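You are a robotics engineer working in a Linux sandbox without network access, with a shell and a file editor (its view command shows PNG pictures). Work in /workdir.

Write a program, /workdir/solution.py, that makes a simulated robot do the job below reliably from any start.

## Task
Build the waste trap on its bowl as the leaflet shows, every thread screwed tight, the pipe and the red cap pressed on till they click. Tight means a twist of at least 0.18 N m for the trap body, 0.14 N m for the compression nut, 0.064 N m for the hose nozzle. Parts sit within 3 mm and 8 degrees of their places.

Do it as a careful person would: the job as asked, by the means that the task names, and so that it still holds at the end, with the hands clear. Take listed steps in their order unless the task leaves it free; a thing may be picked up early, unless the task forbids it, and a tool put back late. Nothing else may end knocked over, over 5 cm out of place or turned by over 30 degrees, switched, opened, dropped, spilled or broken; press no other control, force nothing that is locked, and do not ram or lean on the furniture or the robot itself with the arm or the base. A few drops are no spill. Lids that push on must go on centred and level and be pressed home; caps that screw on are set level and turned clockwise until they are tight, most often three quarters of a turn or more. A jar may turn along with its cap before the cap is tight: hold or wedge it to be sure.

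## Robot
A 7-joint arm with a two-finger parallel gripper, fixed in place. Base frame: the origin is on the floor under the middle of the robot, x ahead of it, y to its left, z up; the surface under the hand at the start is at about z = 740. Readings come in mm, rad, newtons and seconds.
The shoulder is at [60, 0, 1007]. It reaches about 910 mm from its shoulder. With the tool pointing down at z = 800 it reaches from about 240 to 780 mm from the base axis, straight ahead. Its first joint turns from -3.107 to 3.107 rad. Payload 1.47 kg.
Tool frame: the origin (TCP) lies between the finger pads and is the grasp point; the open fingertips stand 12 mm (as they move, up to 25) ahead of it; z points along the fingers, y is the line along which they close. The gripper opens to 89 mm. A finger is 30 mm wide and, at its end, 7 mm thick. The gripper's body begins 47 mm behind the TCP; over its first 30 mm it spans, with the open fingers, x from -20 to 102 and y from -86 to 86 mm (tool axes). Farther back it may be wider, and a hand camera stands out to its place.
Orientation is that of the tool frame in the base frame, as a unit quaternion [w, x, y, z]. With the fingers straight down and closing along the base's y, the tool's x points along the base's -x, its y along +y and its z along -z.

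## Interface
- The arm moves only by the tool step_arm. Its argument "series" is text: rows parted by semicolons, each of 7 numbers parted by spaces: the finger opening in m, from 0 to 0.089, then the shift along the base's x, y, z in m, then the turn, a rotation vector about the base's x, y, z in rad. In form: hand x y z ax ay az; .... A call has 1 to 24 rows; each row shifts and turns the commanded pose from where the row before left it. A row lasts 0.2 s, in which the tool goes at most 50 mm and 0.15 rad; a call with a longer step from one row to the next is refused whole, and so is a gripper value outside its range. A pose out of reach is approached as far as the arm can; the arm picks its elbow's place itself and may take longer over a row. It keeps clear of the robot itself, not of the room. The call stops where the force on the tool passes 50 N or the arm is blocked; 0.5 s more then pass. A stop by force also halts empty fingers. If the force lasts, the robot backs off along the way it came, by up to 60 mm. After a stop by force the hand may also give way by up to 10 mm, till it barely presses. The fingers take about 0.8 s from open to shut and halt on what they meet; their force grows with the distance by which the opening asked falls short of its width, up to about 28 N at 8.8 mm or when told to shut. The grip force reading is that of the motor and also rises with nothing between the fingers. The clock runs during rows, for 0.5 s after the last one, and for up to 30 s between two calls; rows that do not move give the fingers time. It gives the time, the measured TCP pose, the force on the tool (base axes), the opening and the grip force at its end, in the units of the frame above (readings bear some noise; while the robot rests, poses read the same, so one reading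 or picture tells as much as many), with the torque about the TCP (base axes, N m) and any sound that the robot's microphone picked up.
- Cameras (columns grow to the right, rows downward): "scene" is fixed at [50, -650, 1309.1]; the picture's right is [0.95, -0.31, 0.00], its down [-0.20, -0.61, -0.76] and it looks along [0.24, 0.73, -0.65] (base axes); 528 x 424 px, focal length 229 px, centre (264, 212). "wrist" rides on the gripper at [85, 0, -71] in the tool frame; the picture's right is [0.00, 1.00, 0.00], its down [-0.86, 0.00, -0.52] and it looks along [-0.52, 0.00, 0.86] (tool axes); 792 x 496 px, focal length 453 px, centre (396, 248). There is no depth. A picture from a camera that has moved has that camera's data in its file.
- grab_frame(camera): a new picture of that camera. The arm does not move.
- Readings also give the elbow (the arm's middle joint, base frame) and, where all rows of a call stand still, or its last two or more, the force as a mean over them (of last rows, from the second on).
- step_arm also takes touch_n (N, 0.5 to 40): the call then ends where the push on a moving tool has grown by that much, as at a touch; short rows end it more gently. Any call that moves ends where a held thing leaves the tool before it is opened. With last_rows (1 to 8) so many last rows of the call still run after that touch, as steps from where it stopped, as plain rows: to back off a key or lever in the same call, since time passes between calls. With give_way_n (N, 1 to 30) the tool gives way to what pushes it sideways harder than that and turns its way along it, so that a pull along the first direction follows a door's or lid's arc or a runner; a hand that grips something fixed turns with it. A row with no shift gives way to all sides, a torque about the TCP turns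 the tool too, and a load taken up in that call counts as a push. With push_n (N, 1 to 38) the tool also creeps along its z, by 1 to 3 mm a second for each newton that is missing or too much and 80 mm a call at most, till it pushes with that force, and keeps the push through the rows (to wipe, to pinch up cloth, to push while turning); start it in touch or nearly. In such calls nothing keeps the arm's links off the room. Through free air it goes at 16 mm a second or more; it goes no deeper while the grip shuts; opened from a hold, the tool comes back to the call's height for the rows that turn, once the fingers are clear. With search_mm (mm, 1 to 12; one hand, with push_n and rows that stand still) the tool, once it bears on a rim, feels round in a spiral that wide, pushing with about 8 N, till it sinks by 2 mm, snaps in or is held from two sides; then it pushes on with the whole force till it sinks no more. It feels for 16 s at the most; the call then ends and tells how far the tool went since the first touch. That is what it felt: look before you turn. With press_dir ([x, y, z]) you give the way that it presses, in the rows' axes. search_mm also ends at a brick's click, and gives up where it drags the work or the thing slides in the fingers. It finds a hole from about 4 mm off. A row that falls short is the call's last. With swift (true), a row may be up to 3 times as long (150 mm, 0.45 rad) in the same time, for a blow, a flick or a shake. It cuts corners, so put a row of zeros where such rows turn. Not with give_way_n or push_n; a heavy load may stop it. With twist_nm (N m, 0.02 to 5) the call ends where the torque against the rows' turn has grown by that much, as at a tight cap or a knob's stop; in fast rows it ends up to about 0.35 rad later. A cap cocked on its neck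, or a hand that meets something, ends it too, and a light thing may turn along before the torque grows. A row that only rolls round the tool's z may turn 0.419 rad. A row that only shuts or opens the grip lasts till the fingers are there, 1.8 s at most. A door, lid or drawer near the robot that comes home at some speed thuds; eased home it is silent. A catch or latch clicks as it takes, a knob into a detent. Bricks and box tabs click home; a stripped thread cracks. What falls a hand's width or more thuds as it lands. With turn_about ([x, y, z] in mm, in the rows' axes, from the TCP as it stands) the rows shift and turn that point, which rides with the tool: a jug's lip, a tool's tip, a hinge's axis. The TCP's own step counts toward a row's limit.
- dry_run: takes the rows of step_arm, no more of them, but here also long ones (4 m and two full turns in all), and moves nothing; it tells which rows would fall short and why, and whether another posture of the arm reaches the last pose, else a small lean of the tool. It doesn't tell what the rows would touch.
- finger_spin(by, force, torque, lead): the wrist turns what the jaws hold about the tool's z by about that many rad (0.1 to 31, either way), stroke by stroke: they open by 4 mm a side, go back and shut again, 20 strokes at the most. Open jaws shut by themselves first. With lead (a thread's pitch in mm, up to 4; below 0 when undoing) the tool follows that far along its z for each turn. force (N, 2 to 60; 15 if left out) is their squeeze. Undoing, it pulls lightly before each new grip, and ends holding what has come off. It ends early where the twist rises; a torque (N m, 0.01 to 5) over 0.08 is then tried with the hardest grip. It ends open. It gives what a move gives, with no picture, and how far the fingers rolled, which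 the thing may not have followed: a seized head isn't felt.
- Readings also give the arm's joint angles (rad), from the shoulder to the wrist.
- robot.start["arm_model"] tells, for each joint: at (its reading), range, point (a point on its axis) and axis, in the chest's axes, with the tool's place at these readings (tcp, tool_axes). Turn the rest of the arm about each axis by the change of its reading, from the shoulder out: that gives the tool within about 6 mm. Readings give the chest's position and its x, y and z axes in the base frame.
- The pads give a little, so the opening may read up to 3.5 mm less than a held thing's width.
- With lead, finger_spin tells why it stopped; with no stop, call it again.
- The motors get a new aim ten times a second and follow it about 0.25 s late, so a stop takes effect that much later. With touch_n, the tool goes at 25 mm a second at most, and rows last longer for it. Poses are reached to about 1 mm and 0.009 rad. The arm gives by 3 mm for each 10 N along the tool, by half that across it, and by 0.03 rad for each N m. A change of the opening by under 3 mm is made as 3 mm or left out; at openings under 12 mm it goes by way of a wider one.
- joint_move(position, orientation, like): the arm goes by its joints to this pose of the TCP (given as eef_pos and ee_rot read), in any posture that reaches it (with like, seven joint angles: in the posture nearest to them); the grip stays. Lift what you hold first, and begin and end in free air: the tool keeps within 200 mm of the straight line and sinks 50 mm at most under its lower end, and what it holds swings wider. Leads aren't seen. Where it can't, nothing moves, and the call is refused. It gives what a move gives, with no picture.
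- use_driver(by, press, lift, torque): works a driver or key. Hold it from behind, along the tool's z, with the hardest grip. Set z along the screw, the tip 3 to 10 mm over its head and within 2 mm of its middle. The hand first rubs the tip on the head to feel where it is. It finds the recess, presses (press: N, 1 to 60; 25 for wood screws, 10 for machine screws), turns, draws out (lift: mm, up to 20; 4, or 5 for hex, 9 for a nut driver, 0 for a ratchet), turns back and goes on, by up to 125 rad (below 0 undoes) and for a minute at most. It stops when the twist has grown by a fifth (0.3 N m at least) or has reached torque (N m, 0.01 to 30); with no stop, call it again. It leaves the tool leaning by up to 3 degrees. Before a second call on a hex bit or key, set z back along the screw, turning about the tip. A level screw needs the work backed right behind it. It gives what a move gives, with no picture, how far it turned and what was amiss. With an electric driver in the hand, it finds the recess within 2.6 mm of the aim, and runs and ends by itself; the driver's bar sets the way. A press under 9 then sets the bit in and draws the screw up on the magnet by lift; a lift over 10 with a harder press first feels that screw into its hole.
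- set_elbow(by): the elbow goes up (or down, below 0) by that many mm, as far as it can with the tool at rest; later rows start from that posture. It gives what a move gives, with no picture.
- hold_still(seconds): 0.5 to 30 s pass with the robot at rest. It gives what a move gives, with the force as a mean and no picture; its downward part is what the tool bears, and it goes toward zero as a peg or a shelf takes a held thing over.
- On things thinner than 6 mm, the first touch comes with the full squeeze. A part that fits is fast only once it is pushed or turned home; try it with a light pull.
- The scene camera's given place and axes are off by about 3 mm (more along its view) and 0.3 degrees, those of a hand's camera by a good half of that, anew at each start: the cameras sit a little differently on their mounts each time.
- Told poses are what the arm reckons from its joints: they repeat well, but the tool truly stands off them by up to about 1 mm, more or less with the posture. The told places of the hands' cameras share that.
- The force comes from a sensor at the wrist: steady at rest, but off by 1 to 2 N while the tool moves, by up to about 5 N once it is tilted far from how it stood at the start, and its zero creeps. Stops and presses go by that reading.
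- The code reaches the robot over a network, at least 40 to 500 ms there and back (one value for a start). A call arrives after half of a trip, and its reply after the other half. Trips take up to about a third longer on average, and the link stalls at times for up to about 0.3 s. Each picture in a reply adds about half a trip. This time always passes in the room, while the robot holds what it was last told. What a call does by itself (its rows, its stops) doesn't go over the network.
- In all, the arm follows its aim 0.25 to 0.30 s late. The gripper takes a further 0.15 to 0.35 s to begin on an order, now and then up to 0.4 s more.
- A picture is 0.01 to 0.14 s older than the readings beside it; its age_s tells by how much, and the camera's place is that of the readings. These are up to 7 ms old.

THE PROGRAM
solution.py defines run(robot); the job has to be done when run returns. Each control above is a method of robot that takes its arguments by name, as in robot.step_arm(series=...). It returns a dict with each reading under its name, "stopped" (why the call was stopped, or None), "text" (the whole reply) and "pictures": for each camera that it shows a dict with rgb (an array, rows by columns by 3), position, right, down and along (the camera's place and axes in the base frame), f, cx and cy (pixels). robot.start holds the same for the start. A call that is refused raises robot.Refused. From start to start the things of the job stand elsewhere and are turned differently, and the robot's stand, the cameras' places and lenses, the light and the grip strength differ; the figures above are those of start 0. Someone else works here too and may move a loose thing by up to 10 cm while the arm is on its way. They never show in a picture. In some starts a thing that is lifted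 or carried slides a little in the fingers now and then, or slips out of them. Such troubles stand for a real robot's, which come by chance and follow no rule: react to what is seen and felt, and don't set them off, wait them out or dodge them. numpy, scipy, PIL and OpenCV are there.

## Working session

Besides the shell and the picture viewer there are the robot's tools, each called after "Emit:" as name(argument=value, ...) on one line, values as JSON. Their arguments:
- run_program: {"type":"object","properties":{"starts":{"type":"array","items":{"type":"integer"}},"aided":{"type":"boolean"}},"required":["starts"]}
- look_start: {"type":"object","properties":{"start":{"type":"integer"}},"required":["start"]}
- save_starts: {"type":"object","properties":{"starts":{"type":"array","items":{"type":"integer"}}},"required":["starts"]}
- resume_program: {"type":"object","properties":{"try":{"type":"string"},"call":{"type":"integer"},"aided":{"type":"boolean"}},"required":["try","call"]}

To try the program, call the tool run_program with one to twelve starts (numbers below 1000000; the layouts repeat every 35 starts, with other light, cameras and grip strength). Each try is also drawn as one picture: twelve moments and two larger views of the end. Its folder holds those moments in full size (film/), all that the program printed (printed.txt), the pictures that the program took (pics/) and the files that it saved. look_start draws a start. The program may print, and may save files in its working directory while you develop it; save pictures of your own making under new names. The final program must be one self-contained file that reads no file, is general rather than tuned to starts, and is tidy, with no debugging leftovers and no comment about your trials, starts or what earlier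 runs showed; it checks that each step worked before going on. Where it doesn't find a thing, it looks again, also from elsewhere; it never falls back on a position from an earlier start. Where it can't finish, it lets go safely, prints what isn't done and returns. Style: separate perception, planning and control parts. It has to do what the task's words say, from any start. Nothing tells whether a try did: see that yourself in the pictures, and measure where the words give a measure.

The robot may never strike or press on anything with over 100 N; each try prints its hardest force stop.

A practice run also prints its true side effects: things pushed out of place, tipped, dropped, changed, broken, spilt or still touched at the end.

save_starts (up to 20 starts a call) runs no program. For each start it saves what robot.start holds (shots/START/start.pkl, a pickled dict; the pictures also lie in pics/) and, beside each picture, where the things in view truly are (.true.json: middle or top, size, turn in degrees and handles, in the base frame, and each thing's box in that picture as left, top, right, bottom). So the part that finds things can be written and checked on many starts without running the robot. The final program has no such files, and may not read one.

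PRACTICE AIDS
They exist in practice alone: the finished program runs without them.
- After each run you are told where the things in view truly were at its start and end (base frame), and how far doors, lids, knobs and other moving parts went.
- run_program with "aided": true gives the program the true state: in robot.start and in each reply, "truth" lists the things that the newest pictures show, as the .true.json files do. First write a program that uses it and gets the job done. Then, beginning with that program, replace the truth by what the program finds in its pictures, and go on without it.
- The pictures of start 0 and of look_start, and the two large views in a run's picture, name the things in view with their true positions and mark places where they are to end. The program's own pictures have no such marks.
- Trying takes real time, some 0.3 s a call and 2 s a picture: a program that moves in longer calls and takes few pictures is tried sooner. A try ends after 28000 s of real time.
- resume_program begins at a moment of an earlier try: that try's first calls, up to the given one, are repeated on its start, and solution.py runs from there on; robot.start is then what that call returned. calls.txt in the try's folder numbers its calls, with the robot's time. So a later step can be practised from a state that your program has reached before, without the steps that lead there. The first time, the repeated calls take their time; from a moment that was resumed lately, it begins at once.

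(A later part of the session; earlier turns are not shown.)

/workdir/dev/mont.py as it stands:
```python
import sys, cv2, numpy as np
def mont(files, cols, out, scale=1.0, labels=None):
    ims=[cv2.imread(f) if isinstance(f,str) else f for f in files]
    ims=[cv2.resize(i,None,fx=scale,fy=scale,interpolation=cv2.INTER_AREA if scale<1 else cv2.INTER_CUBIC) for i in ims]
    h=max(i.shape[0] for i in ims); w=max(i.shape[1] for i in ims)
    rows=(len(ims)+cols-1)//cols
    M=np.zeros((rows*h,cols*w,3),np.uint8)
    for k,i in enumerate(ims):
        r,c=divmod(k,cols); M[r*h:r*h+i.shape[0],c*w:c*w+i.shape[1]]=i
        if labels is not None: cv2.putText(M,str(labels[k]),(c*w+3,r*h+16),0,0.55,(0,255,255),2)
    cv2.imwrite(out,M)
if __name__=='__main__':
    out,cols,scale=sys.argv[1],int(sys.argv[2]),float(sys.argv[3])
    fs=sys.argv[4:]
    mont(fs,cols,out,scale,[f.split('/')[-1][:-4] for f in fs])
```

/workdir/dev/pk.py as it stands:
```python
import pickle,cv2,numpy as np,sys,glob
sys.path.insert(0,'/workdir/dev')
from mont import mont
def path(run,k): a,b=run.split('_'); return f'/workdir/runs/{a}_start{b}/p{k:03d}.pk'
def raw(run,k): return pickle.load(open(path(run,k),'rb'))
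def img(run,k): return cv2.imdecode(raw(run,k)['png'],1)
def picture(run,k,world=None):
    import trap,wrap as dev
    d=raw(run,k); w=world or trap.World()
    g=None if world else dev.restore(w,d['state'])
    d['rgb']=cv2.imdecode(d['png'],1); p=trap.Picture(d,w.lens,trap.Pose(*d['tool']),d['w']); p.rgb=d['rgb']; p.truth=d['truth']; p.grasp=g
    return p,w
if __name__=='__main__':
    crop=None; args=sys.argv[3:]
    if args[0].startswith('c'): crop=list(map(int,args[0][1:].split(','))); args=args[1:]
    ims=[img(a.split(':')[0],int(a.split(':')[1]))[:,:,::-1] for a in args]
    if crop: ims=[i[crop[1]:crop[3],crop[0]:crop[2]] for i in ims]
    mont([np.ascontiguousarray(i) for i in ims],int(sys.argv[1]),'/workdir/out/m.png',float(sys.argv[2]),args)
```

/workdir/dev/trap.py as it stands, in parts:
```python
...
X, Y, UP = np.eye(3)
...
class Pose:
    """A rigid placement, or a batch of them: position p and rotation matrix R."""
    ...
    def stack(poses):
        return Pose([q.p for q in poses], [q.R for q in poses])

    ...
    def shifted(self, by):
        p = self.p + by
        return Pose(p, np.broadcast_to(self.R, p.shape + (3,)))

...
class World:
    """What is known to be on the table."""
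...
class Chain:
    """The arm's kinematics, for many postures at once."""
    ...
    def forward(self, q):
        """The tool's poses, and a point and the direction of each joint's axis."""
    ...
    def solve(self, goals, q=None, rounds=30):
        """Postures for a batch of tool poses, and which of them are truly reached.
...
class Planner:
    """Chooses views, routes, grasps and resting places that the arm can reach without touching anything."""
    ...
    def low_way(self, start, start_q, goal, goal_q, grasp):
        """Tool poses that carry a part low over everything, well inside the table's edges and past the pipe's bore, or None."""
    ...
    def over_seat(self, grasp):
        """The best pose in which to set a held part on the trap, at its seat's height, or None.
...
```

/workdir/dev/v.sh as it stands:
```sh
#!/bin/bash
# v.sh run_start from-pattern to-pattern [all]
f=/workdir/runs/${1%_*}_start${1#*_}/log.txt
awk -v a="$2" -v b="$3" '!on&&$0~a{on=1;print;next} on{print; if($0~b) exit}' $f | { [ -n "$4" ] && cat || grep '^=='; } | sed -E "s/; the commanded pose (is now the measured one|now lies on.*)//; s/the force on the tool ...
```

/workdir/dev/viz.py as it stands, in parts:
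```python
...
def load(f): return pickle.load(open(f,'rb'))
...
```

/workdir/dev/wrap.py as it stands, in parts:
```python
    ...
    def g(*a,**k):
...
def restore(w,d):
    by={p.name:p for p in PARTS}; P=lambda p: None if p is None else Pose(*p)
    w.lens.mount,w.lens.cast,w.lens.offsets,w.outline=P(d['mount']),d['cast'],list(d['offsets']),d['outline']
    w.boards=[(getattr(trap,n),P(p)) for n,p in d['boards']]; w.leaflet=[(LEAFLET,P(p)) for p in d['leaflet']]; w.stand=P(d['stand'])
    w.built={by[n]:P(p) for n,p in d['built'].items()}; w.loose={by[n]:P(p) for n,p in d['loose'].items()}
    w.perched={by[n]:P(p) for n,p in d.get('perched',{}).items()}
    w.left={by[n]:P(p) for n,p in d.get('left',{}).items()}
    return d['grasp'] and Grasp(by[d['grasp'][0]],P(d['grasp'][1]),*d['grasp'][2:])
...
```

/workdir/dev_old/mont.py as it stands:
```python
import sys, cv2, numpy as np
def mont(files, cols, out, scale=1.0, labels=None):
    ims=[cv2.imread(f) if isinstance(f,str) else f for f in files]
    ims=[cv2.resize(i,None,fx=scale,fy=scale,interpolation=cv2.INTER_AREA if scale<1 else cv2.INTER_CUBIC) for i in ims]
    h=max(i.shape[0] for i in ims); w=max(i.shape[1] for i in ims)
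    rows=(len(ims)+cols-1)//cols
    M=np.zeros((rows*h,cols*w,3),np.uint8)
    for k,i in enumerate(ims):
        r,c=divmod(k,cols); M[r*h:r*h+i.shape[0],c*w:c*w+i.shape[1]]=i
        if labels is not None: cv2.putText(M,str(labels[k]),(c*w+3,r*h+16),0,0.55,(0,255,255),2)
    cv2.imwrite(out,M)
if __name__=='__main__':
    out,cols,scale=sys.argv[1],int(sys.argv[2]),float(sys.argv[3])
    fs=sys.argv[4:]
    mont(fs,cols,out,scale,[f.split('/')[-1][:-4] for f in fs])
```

```bash
cd /workdir; W=230 dev/v.sh 044_18 '= set_on.. #631' '= END' 1 | cut -c1-230 | head -90; python3 dev/pk.py 3 0.65 044_18:67 044_18:68 044_18:69 044_18:83 044_18:84 044_18:85
```

```text
= set_on() #631 t=1272
= hover() #631 t=1272
#632 step_24 tn8 p=[286.5 343.1 972.1] tl=34.2 j7=1.21 F=[-1. 0.5 -0.8] w=28.9/0 ff=28.0 
#633 step_15 tn8 p=[288.3 278.3 959.5] tl=43.3 j7=0.83 F=[-1. 0.8 -1.1] w=28.9/0 ff=27.9 ['out of reach, approached as far as the arm can: row 12 (row 12: the ar']
#634 step_2 p=[286.9 285. 961.7] tl=40.7 j7=0.75 F=[-0.9 0. -1. ] w=28.9/0 ff=28.3 
= carry() -> False 
= hover SETBACK a move was refused (it found no way there; nothing moved)
= set_on SETBACK a move was refused (it found no way there; nothing moved)
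= recover() #634 t=1288
= put_down(<[213. 618.1 767.9] t100.0 y179.3>) #634 t=1288
#635 step_24 tn8 p=[138.4 451.9 821.3] tl=58.7 j7=0.75 F=[-1.1 0.6 -1.5] w=28.9/0 ff=28.2 
#636 step_14 tn8 p=[211.8 593.6 832.8] tl=52.9 j7=0.83 F=[-0.9 0.6 -1.2] w=28.9/0 ff=27.8 ['out of reach, approached as far as the arm can: row 13 (row 13: joint ', 'the forearm leant on something, up to 46 N', 'hardest press of b
#637 step_3 p=[201.3 588.2 816.8] tl=51.3 j7=0.86 F=[-0.8 0.7 -1.3] w=28.9/0 ff=27.1 ['hardest press of base, trunk or arm so far: 41 N', 'stops so far: 1']
= carry() -> False 
#638 joint p=[335. 506. 1131.] tl=69.0 j7=0.67 F=[-0.6 0.7 -1.3] w=28.9/0 ff=27.5 ['hardest press of base, trunk or arm so far: 41 N', 'stops so far: 1']
#639 joint p=[211. 508.4 1243.8] tl=72.0 j7=0.39 F=[-0.9 0.7 -1.5] w=28.9/0 ff=28.0 ['hardest press of base, trunk or arm so far: 41 N', 'stops so far: 1']
= put_down SETBACK a move was refused (it found no way there; nothing moved)
= set_on() #639 t=1316
= hover() #639 t=1316
#640 step_24 tn8 p=[280.9 287.6 955.3] tl=51.0 j7=-1.04 F=[-1. 0.1 -1.3] w=28.5/0 ff=27.9 ['hardest press of base, trunk or arm so far: 41 N', 'stops so far: 1']
#641 step_6 tn8 p=[290.1 261.5 936.1] tl=50.0 j7=-1.23 F=[-0.9 0.5 -0.8] w=28.5/0 ff=27.9 ['hardest press of base, trunk or arm so far: 41 N', 'stops so far: 1']
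= carry() -> True 
#642 step_1 p=[290. 261.6 936.4] tl=50.0 j7=-1.23 F=[-1. 0.5 -1. ] w=28.5/0 ff=28.1 ['hardest press of base, trunk or arm so far: 41 N', 'stops so far: 1']
= read_hold() -> <[-4.2 -0.4 23.5] t129.3 y-57.5> true@0:[311.0, 266.0, 941.0] t1 y-26.0 z[924.0, 958.0]
= track_stand() -> True <[357.5 312.1 740.5] t0.0 y42.2>true@0:[358.0, 312.0, 770.0] t0 y43.0 z[740.0, 801.0]
= hover -> <[309.4 266.8 891.5] t0.0 y-121.7> 
#644 step_6 tn5 p=[289.8 261.7 929. ] tl=50.0 j7=-1.20 F=[-1. 0.1 0. ] w=28.5/0 ff=28.5 ['hardest press of base, trunk or arm so far: 41 N', 'stops so far: 1', 'row 5: touch']
#645 step_22 tn3 p=[289.8 261.9 929.1] tl=50.2 j7=-1.20 F=[-1.2 0.3 -0.1] w=28.5/0 ff=28.0 ['hardest press of base, trunk or arm so far: 41 N', 'stops so far: 1', 'row 3: touch']
= touch_down() -> 15 
#646 step_2 p=[290.2 261. 937. ] tl=50.2 j7=-1.24 F=[-1.1 0.5 -1.3] w=28.5/0 ff=27.8 ['hardest press of base, trunk or arm so far: 41 N', 'stops so far: 1']
= hover() #646 t=1351
#647 step_13 tn8 p=[289.7 261.7 935.7] tl=50.7 j7=-1.22 F=[-1.3 0.3 -0.8] w=28.5/0 ff=27.9 ['hardest press of base, trunk or arm so far: 41 N', 'stops so far: 1']
= carry() -> True 
#648 step_1 p=[289.6 261.8 936.1] tl=50.7 j7=-1.22 F=[-1.1 0.4 -1.1] w=28.5/0 ff=28.5 ['hardest press of base, trunk or arm so far: 41 N', 'stops so far: 1']
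= read_hold() -> <[-4.4 -0.4 23.6] t129.0 y-57.4> true@0:[311.0, 267.0, 941.0] t1 y-25.0 z[924.0, 958.0]
= track_stand() -> True <[357.1 312.1 740.4] t0.0 y42.0>true@0:[358.0, 312.0, 770.0] t0 y43.0 z[740.0, 801.0]
= hover -> <[309. 267. 891.4] t0.0 y-121.8> 
#650 step_6 tn5 p=[289.6 262.1 929.3] tl=50.6 j7=-1.19 F=[-1.5 0.4 0.4] w=28.5/0 ff=28.0 ['hardest press of base, trunk or arm so far: 41 N', 'stops so far: 1', 'row 5: touch']
#651 step_23 tn3 p=[289.6 262.2 929.3] tl=50.7 j7=-1.19 F=[-0.7 0.5 -0.1] w=28.5/0 ff=27.7 ['hardest press of base, trunk or arm so far: 41 N', 'stops so far: 1', 'row 3: touch']
= touch_down() -> 15.5 
#652 step_2 p=[289.4 261.9 936.1] tl=50.7 j7=-1.22 F=[-0.8 0.6 -1. ] w=28.5/0 ff=27.7 ['hardest press of base, trunk or arm so far: 41 N', 'stops so far: 1']
= hover() #652 t=1362
#653 step_13 tn8 p=[289.5 261.5 935.3] tl=50.6 j7=-1.22 F=[-1.2 0.8 -1. ] w=28.5/0 ff=27.8 ['hardest press of base, trunk or arm so far: 41 N', 'stops so far: 1']
= carry() -> True 
#654 step_1 p=[289.5 261.7 935.8] tl=50.6 j7=-1.22 F=[-1.1 0.7 -1. ] w=28.5/0 ff=27.7 ['hardest press of base, trunk or arm so far: 41 N', 'stops so far: 1']
= read_hold() -> <[-3.7 -0.3 23.1] t129.2 y-57.3> true@0:[311.0, 266.0, 941.0] t1 y-25.0 z[923.0, 958.0]
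= track_stand() -> True <[356.8 311.9 740.4] t0.0 y41.6>true@0:[358.0, 312.0, 770.0] t0 y43.0 z[740.0, 801.0]
= hover -> <[308.3 267.1 891.4] t0.0 y-122.2> 
#656 step_6 tn5 p=[289.5 261.8 929.1] tl=50.8 j7=-1.19 F=[-1. 0.6 -0.2] w=28.5/0 ff=27.4 ['hardest press of base, trunk or arm so far: 41 N', 'stops so far: 1', 'row 5: touch']
#657 step_23 tn3 p=[289.4 261.9 929.1] tl=50.7 j7=-1.19 F=[-0.7 0.7 0.2] w=28.5/0 ff=27.7 ['hardest press of base, trunk or arm so far: 41 N', 'stops so far: 1', 'row 3: touch']
= touch_down() -> 15 
#658 step_2 p=[289.3 261.8 935.9] tl=50.7 j7=-1.22 F=[-0.8 0.5 -1.2] w=28.5/0 ff=28.1 ['hardest press of base, trunk or arm so far: 41 N', 'stops so far: 1']
= set_on SETBACK it does not go on
= recover() #658 t=1372
= put_down(<[213.1 618. 767.9] t100.0 y179.4>) #658 t=1372
#659 step_24 tn8 p=[235.4 474.6 806.1] tl=31.3 j7=-0.01 F=[-1.2 0.2 -1.2] w=28.5/0 ff=27.5 ['hardest press of base, trunk or arm so far: 41 N', 'stops so far: 1']
#660 step_16 tn8 p=[211.9 602.9 815.6] tl=49.4 j7=0.43 F=[-1.3 0.4 -1.2] w=28.5/0 ff=28.1 ['hardest press of base, trunk or arm so far: 41 N', 'stops so far: 1']
= carry() -> True 
#661 step_1 p=[212. 602.8 815.8] tl=49.4 j7=0.43 F=[-1.1 0.4 -1.3] w=28.5/0 ff=27.6 ['hardest press of base, trunk or arm so far: 41 N', 'stops so far: 1']
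= read_hold() -> <[-3.4 -0.1 23.4] t129.0 y-57.4> true@0:[213.0, 602.0, 794.0] t100 y156.0 z[771.0, 817.0]
#663 step_7 tn4 p=[211.2 602.5 795.1] tl=49.4 j7=0.41 F=[-1.4 0.4 -1.4] w=28.5/0 ff=27.7 ['hardest press of base, trunk or arm so far: 41 N', 'stops so far: 1']
#664 step_21 tn2 p=[211.5 602.3 787.5] tl=49.4 j7=0.41 F=[-1.1 0.3 -1. ] w=28.5/0 ff=27.8 ['hardest press of base, trunk or arm so far: 41 N', 'stops so far: 1', 'row 10: touch']
= touch_down() -> -2.33 
#665 step_1 p=[211.5 602.3 787.5] tl=49.4 j7=0.41 F=[-1. 0.4 -1.4] w=42.9/43 ff=0.0 ['hardest press of base, trunk or arm so far: 41 N', 'stops so far: 1']
#666 step_4 p=[209.5 593.8 795.9] tl=49.4 j7=0.40 F=[-0.8 0.5 -1.4] w=42.9/43 ff=0.0 ['hardest press of base, trunk or arm so far: 41 N', 'stops so far: 1']
#667 step_2 p=[204.7 565.2 820.2] tl=49.4 j7=0.37 F=[-1.2 0.5 -1.6] w=42.9/43 ff=0.1 ['hardest press of base, trunk or arm so far: 41 N', 'stops so far: 1']
= find_loose(hose nozzle) #667 t=1403
#668 step_1 p=[204.5 565.2 820.6] tl=49.4 j7=0.37 F=[-1.3 0.4 -1.5] w=88.8/89 ff=0.1 ['hardest press of base, trunk or arm so far: 41 N', 'stops so far: 1']
#669 joint p=[205.3 565.4 970. ] tl=49.4 j7=0.84 F=[-1.1 0.5 -1.3] w=88.8/89 ff=0.1 ['hardest press of base, trunk or arm so far: 41 N', 'stops so far: 1']
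#670 joint p=[213.7 618.9 963. ] tl=1.0 j7=0.01 F=[-1.1 0.7 -1. ] w=88.8/89 ff=0.0 ['hardest press of base, trunk or arm so far: 41 N', 'stops so far: 1']
#671 joint p=[214.6 618.9 921. ] tl=1.1 j7=0.02 F=[-2. 0.4 -0.9] w=88.8/89 ff=0.1 ['hardest press of base, trunk or arm so far: 41 N', 'stops so far: 1']
#672 step_1 p=[214.5 619. 920.9] tl=1.1 j7=0.02 F=[-1.3 0.2 -0.8] w=88.8/89 ff=0.1 ['hardest press of base, trunk or arm so far: 41 N', 'stops so far: 1']
#674 joint p=[215.4 618.7 963.8] tl=1.1 j7=0.01 F=[-1.2 0.6 -0.7] w=88.8/89 ff=0.0 ['hardest press of base, trunk or arm so far: 41 N', 'stops so far: 1']
#675 joint p=[154.3 595.8 977.4] tl=16.4 j7=-0.92 F=[-1.1 0.2 -1. ] w=88.8/89 ff=0.1 ['hardest press of base, trunk or arm so far: 41 N', 'stops so far: 1']
#676 joint p=[154.2 595.9 910.7] tl=16.4 j7=-0.86 F=[-1.3 0. -1.3] w=88.8/89 ff=0.0 ['hardest press of base, trunk or arm so far: 41 N', 'stops so far: 1']
#677 step_1 p=[154.2 595.9 911. ] tl=16.3 j7=-0.86 F=[-1.2 0.2 -0.9] w=88.8/89 ff=0.1 ['hardest press of base, trunk or arm so far: 41 N', 'stops so far: 1']
= search(hose nozzle [pic103 pic104]) -> S(<[215.8 615.8 768.8] t102.9 y-179.2> o0.93 s0.56 m1.20) mid[212.3 599.6 765. ] true@0:[213.0, 600.0, 765.0] t104 y155.0 z[741.0, 788.0] cpu3
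= find_loose -> <[215.8 615.8 768.8] t102.9 y-179.2> 
= transfer() -> T(G(w29/43 <[2. 0. 23.1] t130.0 y-56.4>) rest None) 
= pick(G(w29/43 <[2. 0. 23.1] t130.0 y-56.4>)) #678 t=1416
#679 step_1 p=[154.2 595.9 911. ] tl=16.3 j7=-0.86 F=[-1.2 0.2 -0.9] w=43.3/43 ff=0.1 ['hardest press of base, trunk or arm so far: 41 N', 'stops so far: 1']
#680 joint p=[155.2 596.5 982.2] tl=16.4 j7=-0.91 F=[-1.2 0.4 -1. ] w=43.3/43 ff=0.1 ['hardest press of base, trunk or arm so far: 41 N', 'stops so far: 1']
#681 joint p=[203.1 557.8 976.6] tl=52.9 j7=0.20 F=[-1.4 0.2 -1.4] w=43.3/43 ff=0.1 ['hardest press of base, trunk or arm so far: 41 N', 'stops so far: 1']
#682 joint p=[203.7 558.2 811.7] tl=53.0 j7=-0.01 F=[-0.9 0.4 -1.5] w=43.3/43 ff=0.0 ['hardest press of base, trunk or arm so far: 41 N', 'stops so far: 1']
#683 step_1 p=[203.5 558. 811.6] tl=52.8 j7=-0.01 F=[-1.2 0.4 -1.5] w=43.3/43 ff=0.1 ['hardest press of base, trunk or arm so far: 41 N', 'stops so far: 1']
= recheck(hose nozzle pic105) -> <[215.9 615.8 770.1] t103.3 y-178.6> mid[212.5 599.6 766.2] true@0:[213.0, 600.0, 765.0] t104 y155.0 z[741.0, 788.0]
#685 step_8 tn6 p=[210.4 588.9 788.5] tl=53.3 j7=-0.02 F=[-1.4 0.4 -1.6] w=43.3/43 ff=0.2 ['hardest press of base, trunk or arm so far: 41 N', 'stops so far: 1']
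#686 step_6 tn4 p=[211.8 596.2 782.8] tl=53.4 j7=-0.02 F=[-1.2 0.5 -1.6] w=43.3/43 ff=0.0 ['hardest press of base, trunk or arm so far: 41 N', 'stops so far: 1']
#687 step_1 p=[211.8 596.1 782.8] tl=53.4 j7=-0.02 F=[-1.3 0.5 -1.5] w=28.1/0 ff=27.7 ['hardest press of base, trunk or arm so far: 41 N', 'stops so far: 1']
= close_on() -> None 
```

View /workdir/out/m.png

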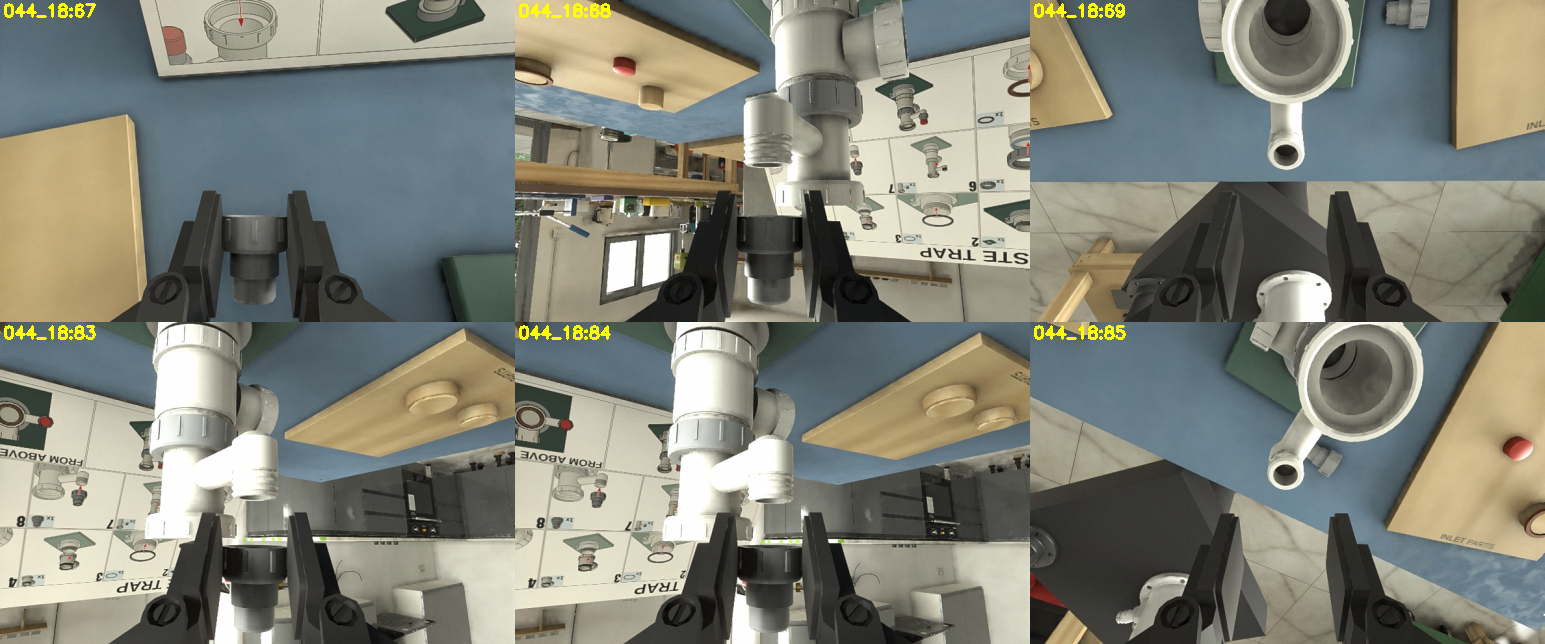

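```bash
cd /workdir; grep -E '^#(44[5-9]|45[0-6]|53[89]|54[0-9]|55[0-2]) ' runs/044_start18/log.txt | cut -c1-260; grep -E '^#(633|636) ' runs/044_start18/log.txt; grep -n -E '^ *(633|634|635|636|637|638|639|640)\b' runs/044_start18/calls.txt | cut -c1-300; ls runs/044_start18 | head -20; cat dev/src/30_chain.py
```

```text
#445 step_24 {'touch_n': 8} p=[258.3 401.9 807.5] tl=49.3 j7=1.30 F=[-0.6  0.2 -1. ] T=[0.06, -0.14, -0.04] w=28.1/0 ff=28.2 
#446 step_24 {'touch_n': 8} p=[272.6 301.7 956.1] tl=48.7 j7=-0.86 F=[-0.8  0.6 -0.7] T=[-0.01, -0.15, -0.07] w=28.1/0 ff=27.5 
#447 step_10 {'touch_n': 8} p=[294.1 261.9 939.9] tl=50.5 j7=-1.31 F=[-0.4  0.4 -0.7] T=[0.0, -0.11, -0.04] w=28.1/0 ff=27.7 
#448 step_1  p=[294.  262.1 940.1] tl=50.5 j7=-1.31 F=[-0.6  0.5 -0.6] T=[-0.01, -0.1, -0.04] w=28.1/0 ff=27.7 
#450 step_6 {'touch_n': 5} p=[291.  261.7 923.7] tl=48.3 j7=-1.26 F=[-0.4  0.3 -0.5] T=[0.01, -0.09, -0.02] w=28.1/0 ff=28.1 
#451 step_12 {'touch_n': 3} p=[292.2 262.2 917.8] tl=48.4 j7=-1.23 F=[0.  0.5 0.2] T=[0.0, -0.13, -0.02] w=28.1/0 ff=28.1 ['stopped in row 8: the force on the tool changed by as much as was aske']
#452 step_1  p=[291.3 261.8 917.9] tl=48.4 j7=-1.24 F=[-0.1  0.6 -0.3] T=[-0.01, -0.13, -0.05] w=42.5/43 ff=0.0 ['heard: thud']
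#453 step_4  p=[283.  259.3 926.3] tl=48.4 j7=-1.28 F=[-0.5  0.3 -0.7] T=[0.02, -0.13, -0.03] w=42.5/43 ff=0.0 
#454 step_2  p=[255.2 253.1 951.4] tl=48.4 j7=-1.40 F=[-0.4  0.5 -0.5] T=[-0.01, -0.09, -0.03] w=42.5/43 ff=0.1 
#455 step_1  p=[255.1 252.8 951.2] tl=48.4 j7=-1.40 F=[-0.3  0.4 -0.7] T=[0.03, -0.11, -0.01] w=37.7/38 ff=0.0 
#456 joint  p=[255.1 253.1 997.3] tl=48.3 j7=-1.55 F=[-0.3  0.4 -0.8] T=[-0.01, -0.12, -0.03] w=37.7/38 ff=0.2 
#538 step_1  p=[307.8 243.1 937.2] tl=47.6 j7=1.87 F=[-0.8  0.  -0.7] T=[0.09, -0.07, -0.05] w=28.9/0 ff=27.3 
#540 step_6 {'touch_n': 5} p=[307.4 240.5 919.4] tl=47.2 j7=1.82 F=[-0.7  0.1 -0.6] T=[0.07, -0.08, -0.05] w=28.9/0 ff=28.4 
#541 step_13 {'touch_n': 3} p=[307.1 241.3 915.9] tl=47.3 j7=1.81 F=[-0.9 -0.1  0.5] T=[0.15, -0.07, -0.02] w=28.9/0 ff=27.7 ['stopped in row 7: the force on the tool changed by as much as was aske']
#542 step_9 {'touch_n': 3} p=[307.5 241.2 915.9] tl=47.3 j7=1.81 F=[-1.   0.3  0.5] T=[0.09, -0.08, -0.04] w=28.9/0 ff=27.5 ['stopped in row 3: the force on the tool changed by as much as was aske']
#543 step_6  p=[307.3 240.9 936.9] tl=47.2 j7=1.87 F=[-0.8  0.4 -0.7] T=[0.06, -0.1, -0.07] w=28.9/0 ff=27.8 
#544 step_9 {'touch_n': 8} p=[307.2 241.1 936.4] tl=47.2 j7=1.86 F=[-0.6  0.1 -0.6] T=[0.07, -0.08, -0.04] w=28.9/0 ff=27.8 
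#545 step_1  p=[307.  241.1 936.2] tl=47.2 j7=1.86 F=[-0.6 -0.  -0.6] T=[0.08, -0.05, -0.03] w=28.9/0 ff=27.5 
#547 step_6 {'touch_n': 5} p=[306.1 240.7 918.9] tl=46.8 j7=1.81 F=[-0.6 -0.1 -0.7] T=[0.1, -0.07, -0.03] w=28.9/0 ff=27.8 
#548 step_12 {'touch_n': 3} p=[306.6 240.8 916.1] tl=46.8 j7=1.80 F=[-1.1  0.4  0. ] T=[0.12, -0.09, -0.04] w=28.9/0 ff=27.9 ['stopped in row 6: the force on the tool changed by as much as was aske']
#549 step_1  p=[306.6 240.8 916.1] tl=46.8 j7=1.80 F=[-0.8  0.1 -0.5] T=[0.09, -0.08, -0.04] w=42.2/43 ff=0.0 ['heard: thud']
#550 step_4  p=[305.2 231.6 924.2] tl=46.7 j7=1.82 F=[-0.7  0.2 -0.6] T=[0.07, -0.08, -0.05] w=42.2/43 ff=0.1 
#551 step_2  p=[300.5 203.9 949.8] tl=46.9 j7=1.86 F=[-0.7  0.3 -1. ] T=[0.12, -0.09, -0.06] w=42.2/43 ff=0.0 
#552 step_1  p=[300.7 204.1 949.8] tl=46.7 j7=1.86 F=[-0.7  0.2 -0.8] T=[0.08, -0.11, -0.08] w=37.4/38 ff=0.0 
#633 step_15 {'touch_n': 8} p=[288.3 278.3 959.5] tl=43.3 j7=0.83 F=[-1.   0.8 -1.1] T=[-0.03, -0.2, -0.08] w=28.9/0 ff=27.9 ['out of reach, approached as far as the arm can: row 12 (row 12: the ar']
#636 step_14 {'touch_n': 8} p=[211.8 593.6 832.8] tl=52.9 j7=0.83 F=[-0.9  0.6 -1.2] T=[0.11, -0.1, -0.09] w=28.9/0 ff=27.8 ['out of reach, approached as far as the arm can: row 13 (row 13: joint ', 'the forearm leant on something, up to 46 N', 'hardest press of base, trunk or arm so far: 41 N', 'stops so far: 1', 'stopped in row 14: the arm was blocked (forearm on something outside);']
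633:633 1287.4 s step_arm
634:634 1288.5 s step_arm
635:635 1304.4 s step_arm
636:636 1311.9 s step_arm
637:637 1313.2 s step_arm
638:638 1314.8 s joint_move
639:639 1316.5 s joint_move
640:640 1343.0 s step_arm
calls.txt
ck0.pk
ck1.pk
ck2.pk
ck3.pk
ck4.pk
ck5.pk
film
film.png
log.txt
p001.pk
p002.pk
p003.pk
p004.pk
p005.pk
p006.pk
p007.pk
p008.pk
p009.pk
p010.pk


# ======================================================================================
# Planning
# ======================================================================================

class Chain:
    """The arm's kinematics, for many postures at once."""

    JOINT_MARGIN = 0.07
    EASE = np.array([0, 0, 1.0, 0, 0.5, 0, 0])      # joints that are best kept near zero

    def __init__(self, start):
        model = start['arm_model']
        chest = Pose(start['chest position'], np.array(start['chest axes']).T)
        self.at = np.array(model['at'])
        self.low, self.high = np.array(model['range']).T
        self.points = chest.apply(model['point'])
        self.axes = unit(np.array(model['axis']) @ chest.R.T)
        tool_axes = Rotation.from_matrix(np.array(model['tool_axes']).T).as_matrix()
        self.tool = chest @ Pose(model['tcp'], tool_axes)
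        self.shoulder = self.points[1]

    def forward(self, q):
        """The tool's poses, and a point and the direction of each joint's axis."""
        q = np.atleast_2d(q)
        R, t = np.tile(np.eye(3), (len(q), 1, 1)), np.zeros((len(q), 3))
        points, axes = np.empty((len(q), 7, 3)), np.empty((len(q), 7, 3))
        for i, (point, axis) in enumerate(zip(self.points, self.axes)):
            points[:, i], axes[:, i] = R @ point + t, R @ axis
            cross = np.cross(np.eye(3), axis)
            angle = (q[:, i] - self.at[i])[:, None, None]
            R = R @ (np.eye(3) + np.sin(angle) * cross + (1 - np.cos(angle)) * (cross @ cross))
            t = points[:, i] - R @ point
        return Pose(t, R) @ self.tool, points, axes

    def seed(self, goals):
        """Elbow-up postures that face the goals, with the last joint rolled to suit."""
        q = np.tile([0, 0.4, 0, 1.7, 0, 1.0, 0], (len(goals), 1))
        q[:, 0] = bearing(goals.p - 200 * goals.axis - self.shoulder)
        have = self.forward(q)[0].R
        relative = np.swapaxes(have, 1, 2) @ goals.R
        q[:, 6] = np.arctan2(relative[:, 1, 0] - relative[:, 0, 1], relative[:, 0, 0] + relative[:, 1, 1])
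        return q

    def solve(self, goals, q=None, rounds=30):
        """Postures for a batch of tool poses, and which of them are truly reached.

        Without q the easiest posture is sought; with q, the one that follows on from it.
        """
        free = q is None
        q = self.seed(goals) if free else np.array(np.broadcast_to(q, (len(goals), 7)))
        for k in range(rounds + 1):
            tool, points, axes = self.forward(q)
            miss = np.hstack([(goals.p - tool.p) / 300, turn_vector(goals.R @ np.swapaxes(tool.R, 1, 2))])
            if k == rounds:
                break
            J = np.concatenate([np.cross(axes, tool.p[:, None] - points) / 300, axes], 2).swapaxes(1, 2)
            ease = -0.3 * self.EASE * q if free and k < rounds - 6 else np.zeros_like(q)
            wanted = miss - np.einsum('nij,nj->ni', J, ease)
            gram = J @ J.swapaxes(1, 2) + 0.002 * np.eye(6)
            step = ease + np.einsum('nij,ni->nj', J, np.linalg.solve(gram, wanted[..., None])[..., 0])
            q = q + step * np.minimum(1, 0.4 / np.maximum(np.abs(step).max(1, keepdims=True), 1e-9))
            q[:, :6] = np.clip(q[:, :6], self.low[:6], self.high[:6])
        if free:
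            q[:, 6] = wrap(q[:, 6])
        inside = np.all((q > self.low + self.JOINT_MARGIN) & (q < self.high - self.JOINT_MARGIN), 1)
        return q, inside & (np.abs(miss).max(1) < 0.002) & (self.stretch(points) < 0.99)

    def yielding(self, q):
        """The way in which the TCP yields to an upward force, for each mm that it rises."""
        tool, points, axes = self.forward(q)
        J = np.cross(axes[0], tool.p - points[0])
        return J.T @ J[:, 2] / (J[:, 2] @ J[:, 2])

    @staticmethod
    def stretch(points):
        """How far the wrist is from the shoulder, as a share of the most."""
        upper = np.linalg.norm(points[:, 3] - points[:, 1], axis=1)
        fore = np.linalg.norm(points[:, 4] - points[:, 3], axis=1)
        return np.linalg.norm(points[:, 4] - points[:, 1], axis=1) / (upper + fore)
```

```bash
cd /workdir; for f in runs/0{35,36,37,44}_start*/log.txt; do echo -n "${f:5:12} "; awk '/========/{p=$3" "$4} /hover ->/{h=1} /touch_down\(\) ->/&&h{printf "%s:%s ", substr(p,1,1) substr(p,length(p)-1), $4; h=0} /press\(\) ->/&&0{printf "P%s ",$4} END{print ""}' $f; done
```

```text
035_start1/l tdy:-0.909 tdy:-1.17 tdy:-1.22 tdy:-0.961 
036_start1/l :-1.13 :-0.816 
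037_start11/ sng:-3.1 sng:-0.917 tdy:-0.883 cer:-0.25 cut:-1.26 ipe:None hle:-3.69 rap:-8.21 fer:1.12 
037_start12/ sng:-2.04 tdy:-1.54 cer:-1.01 cut:-1.66 ipe:-6.23 hle:-3.33 rap:-2.75 fer:-0.956 
037_start13/ sng:-2.47 tdy:-0.689 cer:-1.04 cut:-1.67 ipe:None hle:-3.81 rap:-8.8 fer:0.245 
037_start14/ sng:-1.56 tdy:-0.977 cer:-1.22 cut:-1.01 ipe:None hle:-2.73 rap:-7.91 fer:1.06 
037_start15/ sng:-1.78 tdy:-0.903 cer:-0.811 cut:-1.49 ipe:None hle:-3.6 rap:-6.75 fer:-0.197 
037_start16/ sng:1.61 tdy:-0.985 cer:-1.42 cut:-1.47 ipe:None hle:-2.77 rap:None fer:0.419 
037_start17/ sng:-2.58 tdy:-0.93 cer:-0.286 cut:-1.24 ipe:None hle:-3.62 rap:-8.78 fer:0.78 
037_start28/ sng:-1.87 
037_start8/l sng:1.17 tdy:-0.41 cer:-0.727 cut:-1.59 ipe:-4.63 hle:-3.59 rap:None fer:0.453 
037_start9/l sng:-1.22 tdy:-0.362 cer:-0.509 cut:-1.33 ipe:None hle:-1.96 rap:-8.93 fer:0.215 
044_start18/ sng:-0.962 tdy:-1.04 cer:-0.917 cut:-1.64 ipe:None hle:-0.251 hle:1.56 hle:1.46 hle:15 hle:15.5 hle:15 hle:11.3 hle:3.7 hle:5.16 
044_start19/ 
044_start20/ sng:-1.59 tdy:-0.447 cer:-1.19 cut:-1.41 ipe:None 
044_start21/ sng:-2.62 tdy:-1.8 cer:-1.39 cut:-1.66 ipe:None hle:-4.19 rap:-2.64 rap:-2.79 rap:-2.4 rap:-1.51 rap:-1.46 rap:-1.34 rap:-2.76 fer:0.717 
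044_start22/ sng:-2.79 tdy:-1.15 cer:0.933 cut:-1.82 ipe:None hle:-3.29 rap:-8.83 fer:0.738 
044_start23/ sng:-0.585 tdy:-1.08 cer:-1.16 cut:-1.89 ipe:None hle:-3.22 rap:None fer:0.986 
044_start24/ sng:0.49 tdy:-0.832 cer:-1.41 cut:-1.4 ipe:None hle:-3.6 rap:-2.79 
044_start25/ sng:0.899 tdy:-0.351 cer:-0.765 cut:-1.25 ipe:-5.86 hle:-2.71 rap:-8.16 fer:1.31 
044_start27/ sng:-2.67 tdy:-1.26 cer:-1.44 cut:-1.68 ipe:None hle:-3.95 rap:-2.51 fer:0.596 
044_start28/ sng:0.757 tdy:-1.04 cer:-0.71 cut:-1.61 ipe:None hle:-2.89 rap:-8.68 fer:-0.0437 
```

```bash
cd /workdir; cat /tmp/t5.py
```

```text
import sys,pickle; sys.path.insert(0,'/workdir/dev')
import wrap as dev
from trap import *
r=pickle.load(open('/workdir/runs/037_start28/p021.pk','rb')); w=World(); dev.restore(w,r['state'])
pl=Planner(Chain(pickle.load(open('/workdir/shots/28/start.pkl','rb'))),w)
part=TRAP; pose=w.loose[part]; print(dev.fmt(pose),pose.R.round(2))
def why(tools,widths,costs,slack):
    q,ok=pl.chain.solve(tools); q2,ok2=pl.chain.solve(tools.shifted(40*UP)); q3,ok3=pl.chain.solve(tools.backed(50))
    print(len(tools),'reach',ok.sum(),(ok&ok2).sum(),(ok&ok2&ok3).sum())
    k=np.flatnonzero(ok)
    for i in k[np.argsort(costs[k])][:14]:
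        t=tools[[i]]; wd=widths[i]
        own=[clearance(t.backed(b).apply(np.vstack([fingers(round(o+1)).cloud(6),PALM.cloud(14)])),[(part.shape,pose)],5.0)[0] for o,b in((wd,0),(wd+slack,0),(wd+slack,18))]
        print(f'slant{np.degrees(angle_between(t.axis,-UP))[0]:.0f} w{wd:.0f} up{ok2[i]:d} j7 {q[i,6]:.1f} arm{pl.arm_room(q[[i]])[0]:.0f} own',np.round(own,1),'room',np.round(pl.hand_room(t,wd+slack,part),1).ravel(),'st',pl.chain.stretch(pl.chain.forward(q[i])[1]).round(2))
[why(*x,8) for x in fetching_pinches(part,pose)]
t=pl.transfer(part,pose,np.array(pl.views(pose.p,250,part)[-1][1])); print(dev.fmt(t)); print(np.degrees(angle_between(t.grasp.tool(t.rest).axis,-UP)))
```

View /workdir/runs/044_start18/film.png

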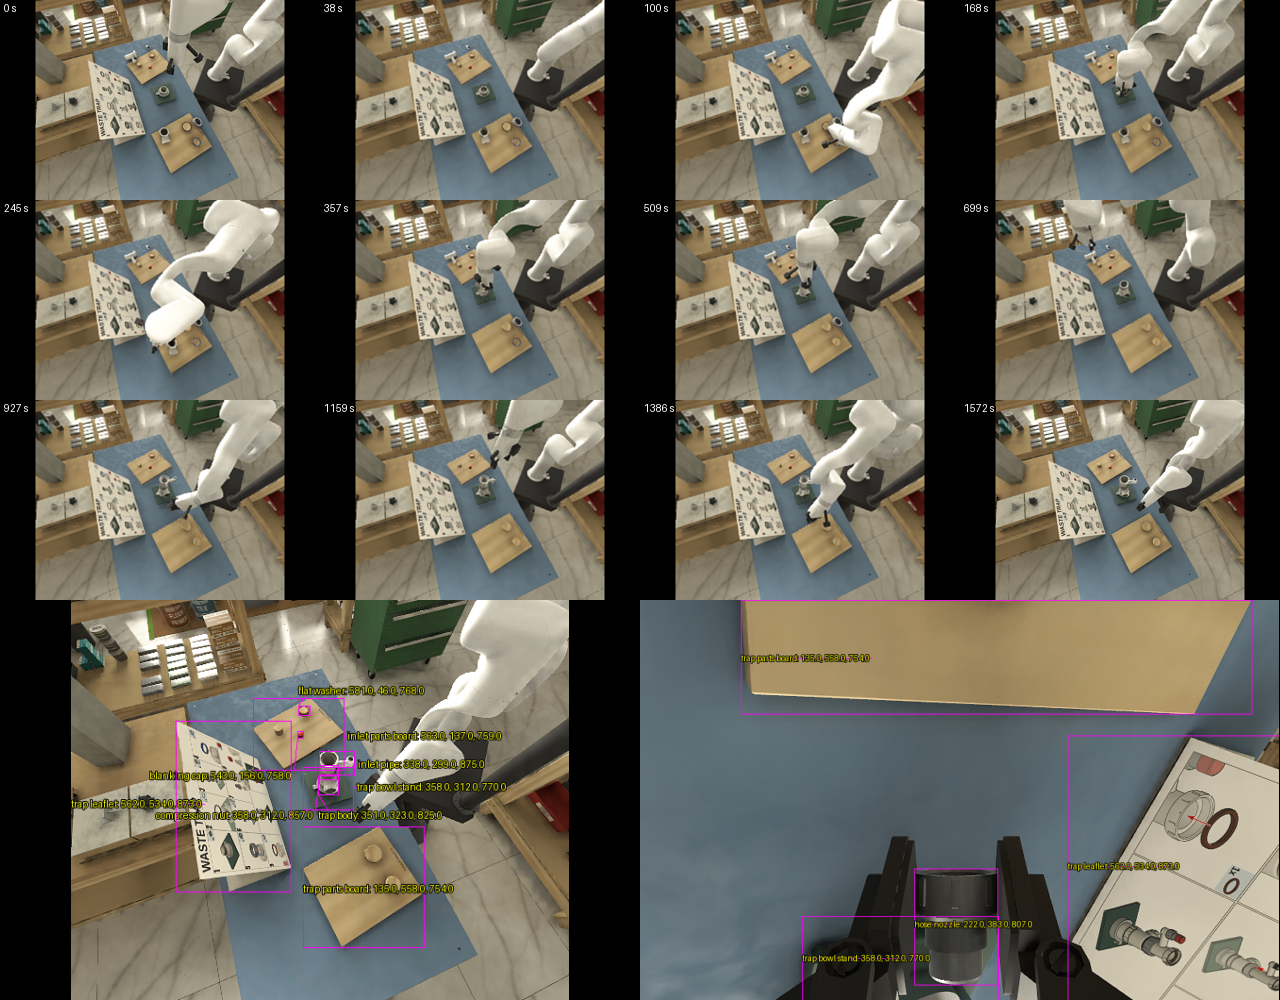

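```bash
cd /workdir; cat > /tmp/t6.py <<'E'
import sys,pickle; sys.path.insert(0,'/workdir/dev')
import wrap as dev
from trap import *
np.set_printoptions(precision=2,suppress=True,linewidth=200)
st=pickle.load(open('/workdir/shots/18/start.pkl','rb'))
print(st['arm_model']['range'])
for k in (67,82,98,99):
    r=pickle.load(open(f'/workdir/runs/044_start18/p{k:03d}.pk','rb')); w=World(); g=dev.restore(w,r['state'])
    pl=Planner(Chain(st),w)
    tool=Pose(*r['tool']); q0=pl.chain.solve(Pose.stack([tool]))[0][0]
    if k!=99: g.hold=[Pose(*pickle.load(open(f'/workdir/runs/044_start18/p{k+1:03d}.pk','rb'))['state']['grasp'][1])][0]
    pose=pl.over_seat(g); goal=g.tool(pose).shifted(33*UP); q1=pl.chain.solve(Pose.stack([goal]))[0][0]
    print(k,'start',q0,'goal',q1,'joints',pl.chain.forward(q1)[1][0][[3,4,6]].round(0).tolist())
    way=pl.low_way(tool,q0,goal,q1,g)
    q=q0
    for i,p in enumerate(way):
        q,ok=pl.chain.solve(Pose.stack([p]),q); q=q[0]
        if i%3==0 and k==98: print(p.p,q,ok)
    print('followed',q)
E
python3 /tmp/t6.py; python3 - <<'E'
import pickle
st=pickle.load(open('/workdir/shots/18/start.pkl','rb'))
print(st['text'][:1500])
E
```

```text
[[-3.05433, 3.05433], [-2.02458, 2.05949], [-3.05433, 3.05433], [-0.05236, 3.15905], [-3.05433, 3.05433], [-1.65806, 3.10669], [-3.05433, 3.05433]]
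67 start [ 1.19  0.36  0.02  2.3  -2.3   0.55  2.69] goal [ 0.58 -0.82  0.45  3.02 -0.88  0.29 -1.63] joints [[-104.0, -80.0, 1242.0], [130.0, 136.0, 1094.0], [183.0, 230.0, 1035.0]]
followed [ 1.3  -0.73 -0.22  2.95 -1.39  0.74 -1.31]
82 start [ 1.85  0.69 -0.5   2.5   0.44 -0.81  0.03] goal [ 0.89 -0.75 -0.37  2.96  0.89  0.48  1.53] joints [[-28.0, -139.0, 1255.0], [207.0, 74.0, 1105.0], [292.0, 133.0, 1038.0]]
followed [ 1.78 -0.89 -1.1   2.53  2.69 -0.46 -0.49]
98 start [ 1.55  0.64 -0.23  2.5   0.4  -0.91 -0.16] goal [ 0.71 -0.76  0.38  2.98 -0.98  0.44 -1.47] joints [[-78.0, -93.0, 1254.0], [127.0, 148.0, 1101.0], [178.0, 237.0, 1032.0]]
[287.2  485.1  814.89] [ 1.57  0.58 -0.24  2.52  0.41 -0.88 -0.19] [ True]
[289.61 452.47 884.2 ] [ 1.39  0.14 -0.31  2.69 -0.06 -0.54 -0.32] [ True]
[289.37 418.52 896.49] [ 1.13  0.03 -0.36  2.65 -0.97 -0.42 -0.03] [ True]
[287.5  383.22 923.76] [ 1.05 -0.05 -0.38  2.43 -1.97 -0.41  0.52] [ True]
[285.69 347.   967.83] [ 0.98 -0.19 -0.16  2.27 -2.77 -0.49  1.03] [ True]
[285.65 310.5  967.  ] [ 0.49 -0.34  0.45  2.36 -3.05 -0.47  1.04] [False]
[288.31 274.07 958.29] [ 0.04 -0.66  0.98  2.48 -3.05 -0.43  0.88] [False]
followed [-0.07 -0.81  1.18  2.53 -3.03 -0.39  0.88]
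99 start [ 0.71 -0.75  0.38  2.98 -0.98  0.44 -1.47] goal [ 0.71 -0.76  0.38  2.98 -0.98  0.44 -1.47] joints [[-78.0, -93.0, 1254.0], [127.0, 148.0, 1101.0], [178.0, 237.0, 1032.0]]
followed [ 0.71 -0.76  0.38  2.98 -0.98  0.44 -1.47]
t: 0.0
eef_pos: [318.8, 292.4, 1041.0]
ee_rot: [0.0, -0.001, 1.0, 0.0]
force: [0.0, 0.0, 0.0]
wrist_torque: [0.0, 0.0, 0.0]
grip_width: 88.8
finger_force: 0.1
joint angles: [0.817, -0.3, 0.026, 2.135, 0.007, 1.306, -2.302]
elbow: [33.9, -26.0, 1301.9]
chest position: [0.1, 0.0, 1007.1]
chest axes: [[1.0, -0.0002, 0.0], [0.0002, 1.0, 0.0], [0.0, 0.0, 1.0]]
```

```bash
cd /workdir; python3 dev/pk.py 2 0.95 044_18:68 044_18:99 044_18:101 044_18:107; python3 - <<'E'
import pickle
for k in (68,83,98,99,100,101,102,106,107,108,109):
    try: r=pickle.load(open(f'/workdir/runs/044_start18/p{k:03d}.pk','rb'))
    except: continue
    T=r['truth']; print(k,r['n'],[(n[:9],T[n]['yaw'],T[n]['centre'],T[n]['tilt'],k-r['fresh'][n]) for n in('trap bowl stand','trap body','inlet pipe')])
E
```

```text
68 449 [('trap bowl', 43.0, [358.0, 312.0, 770.0], 0, 0), ('trap body', 44.0, [349.0, 322.0, 825.0], 0, 0), ('inlet pip', 44.0, [341.0, 295.0, 875.0], 0, 0)]
83 539 [('trap bowl', 43.0, [358.0, 312.0, 770.0], 0, 0), ('trap body', 44.0, [349.0, 322.0, 825.0], 0, 0), ('inlet pip', 44.0, [341.0, 295.0, 875.0], 0, 0)]
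98 631 [('trap bowl', 43.0, [358.0, 312.0, 770.0], 0, 0), ('trap body', 44.0, [349.0, 322.0, 825.0], 0, 0), ('inlet pip', 44.0, [341.0, 295.0, 875.0], 0, 0)]
99 643 [('trap bowl', 43.0, [358.0, 312.0, 770.0], 0, 0), ('trap body', 34.0, [351.0, 323.0, 825.0], 0, 0), ('inlet pip', 34.0, [338.0, 299.0, 875.0], 0, 0)]
100 649 [('trap bowl', 43.0, [358.0, 312.0, 770.0], 0, 0), ('trap body', 34.0, [351.0, 323.0, 825.0], 0, 0), ('inlet pip', 34.0, [338.0, 299.0, 875.0], 0, 0)]
101 655 [('trap bowl', 43.0, [358.0, 312.0, 770.0], 0, 0), ('trap body', 34.0, [351.0, 323.0, 825.0], 0, 0), ('inlet pip', 34.0, [338.0, 299.0, 875.0], 0, 0)]
102 662 [('trap bowl', 43.0, [358.0, 312.0, 770.0], 0, 0), ('trap body', 34.0, [351.0, 323.0, 825.0], 0, 0), ('inlet pip', 34.0, [338.0, 299.0, 875.0], 0, 0)]
106 691 [('trap bowl', 43.0, [358.0, 312.0, 770.0], 0, 0), ('trap body', 34.0, [351.0, 323.0, 825.0], 0, 0), ('inlet pip', 34.0, [338.0, 299.0, 875.0], 0, 0)]
107 695 [('trap bowl', 43.0, [358.0, 312.0, 770.0], 0, 0), ('trap body', 34.0, [351.0, 323.0, 825.0], 0, 0), ('inlet pip', 34.0, [338.0, 299.0, 875.0], 0, 0)]
108 701 [('trap bowl', 43.0, [358.0, 312.0, 770.0], 0, 0), ('trap body', 34.0, [351.0, 323.0, 825.0], 0, 0), ('inlet pip', 34.0, [338.0, 299.0, 875.0], 0, 0)]
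109 708 [('trap bowl', 43.0, [358.0, 312.0, 770.0], 0, 0), ('trap body', 34.0, [351.0, 323.0, 825.0], 0, 0), ('inlet pip', 34.0, [338.0, 299.0, 875.0], 0, 0)]
```

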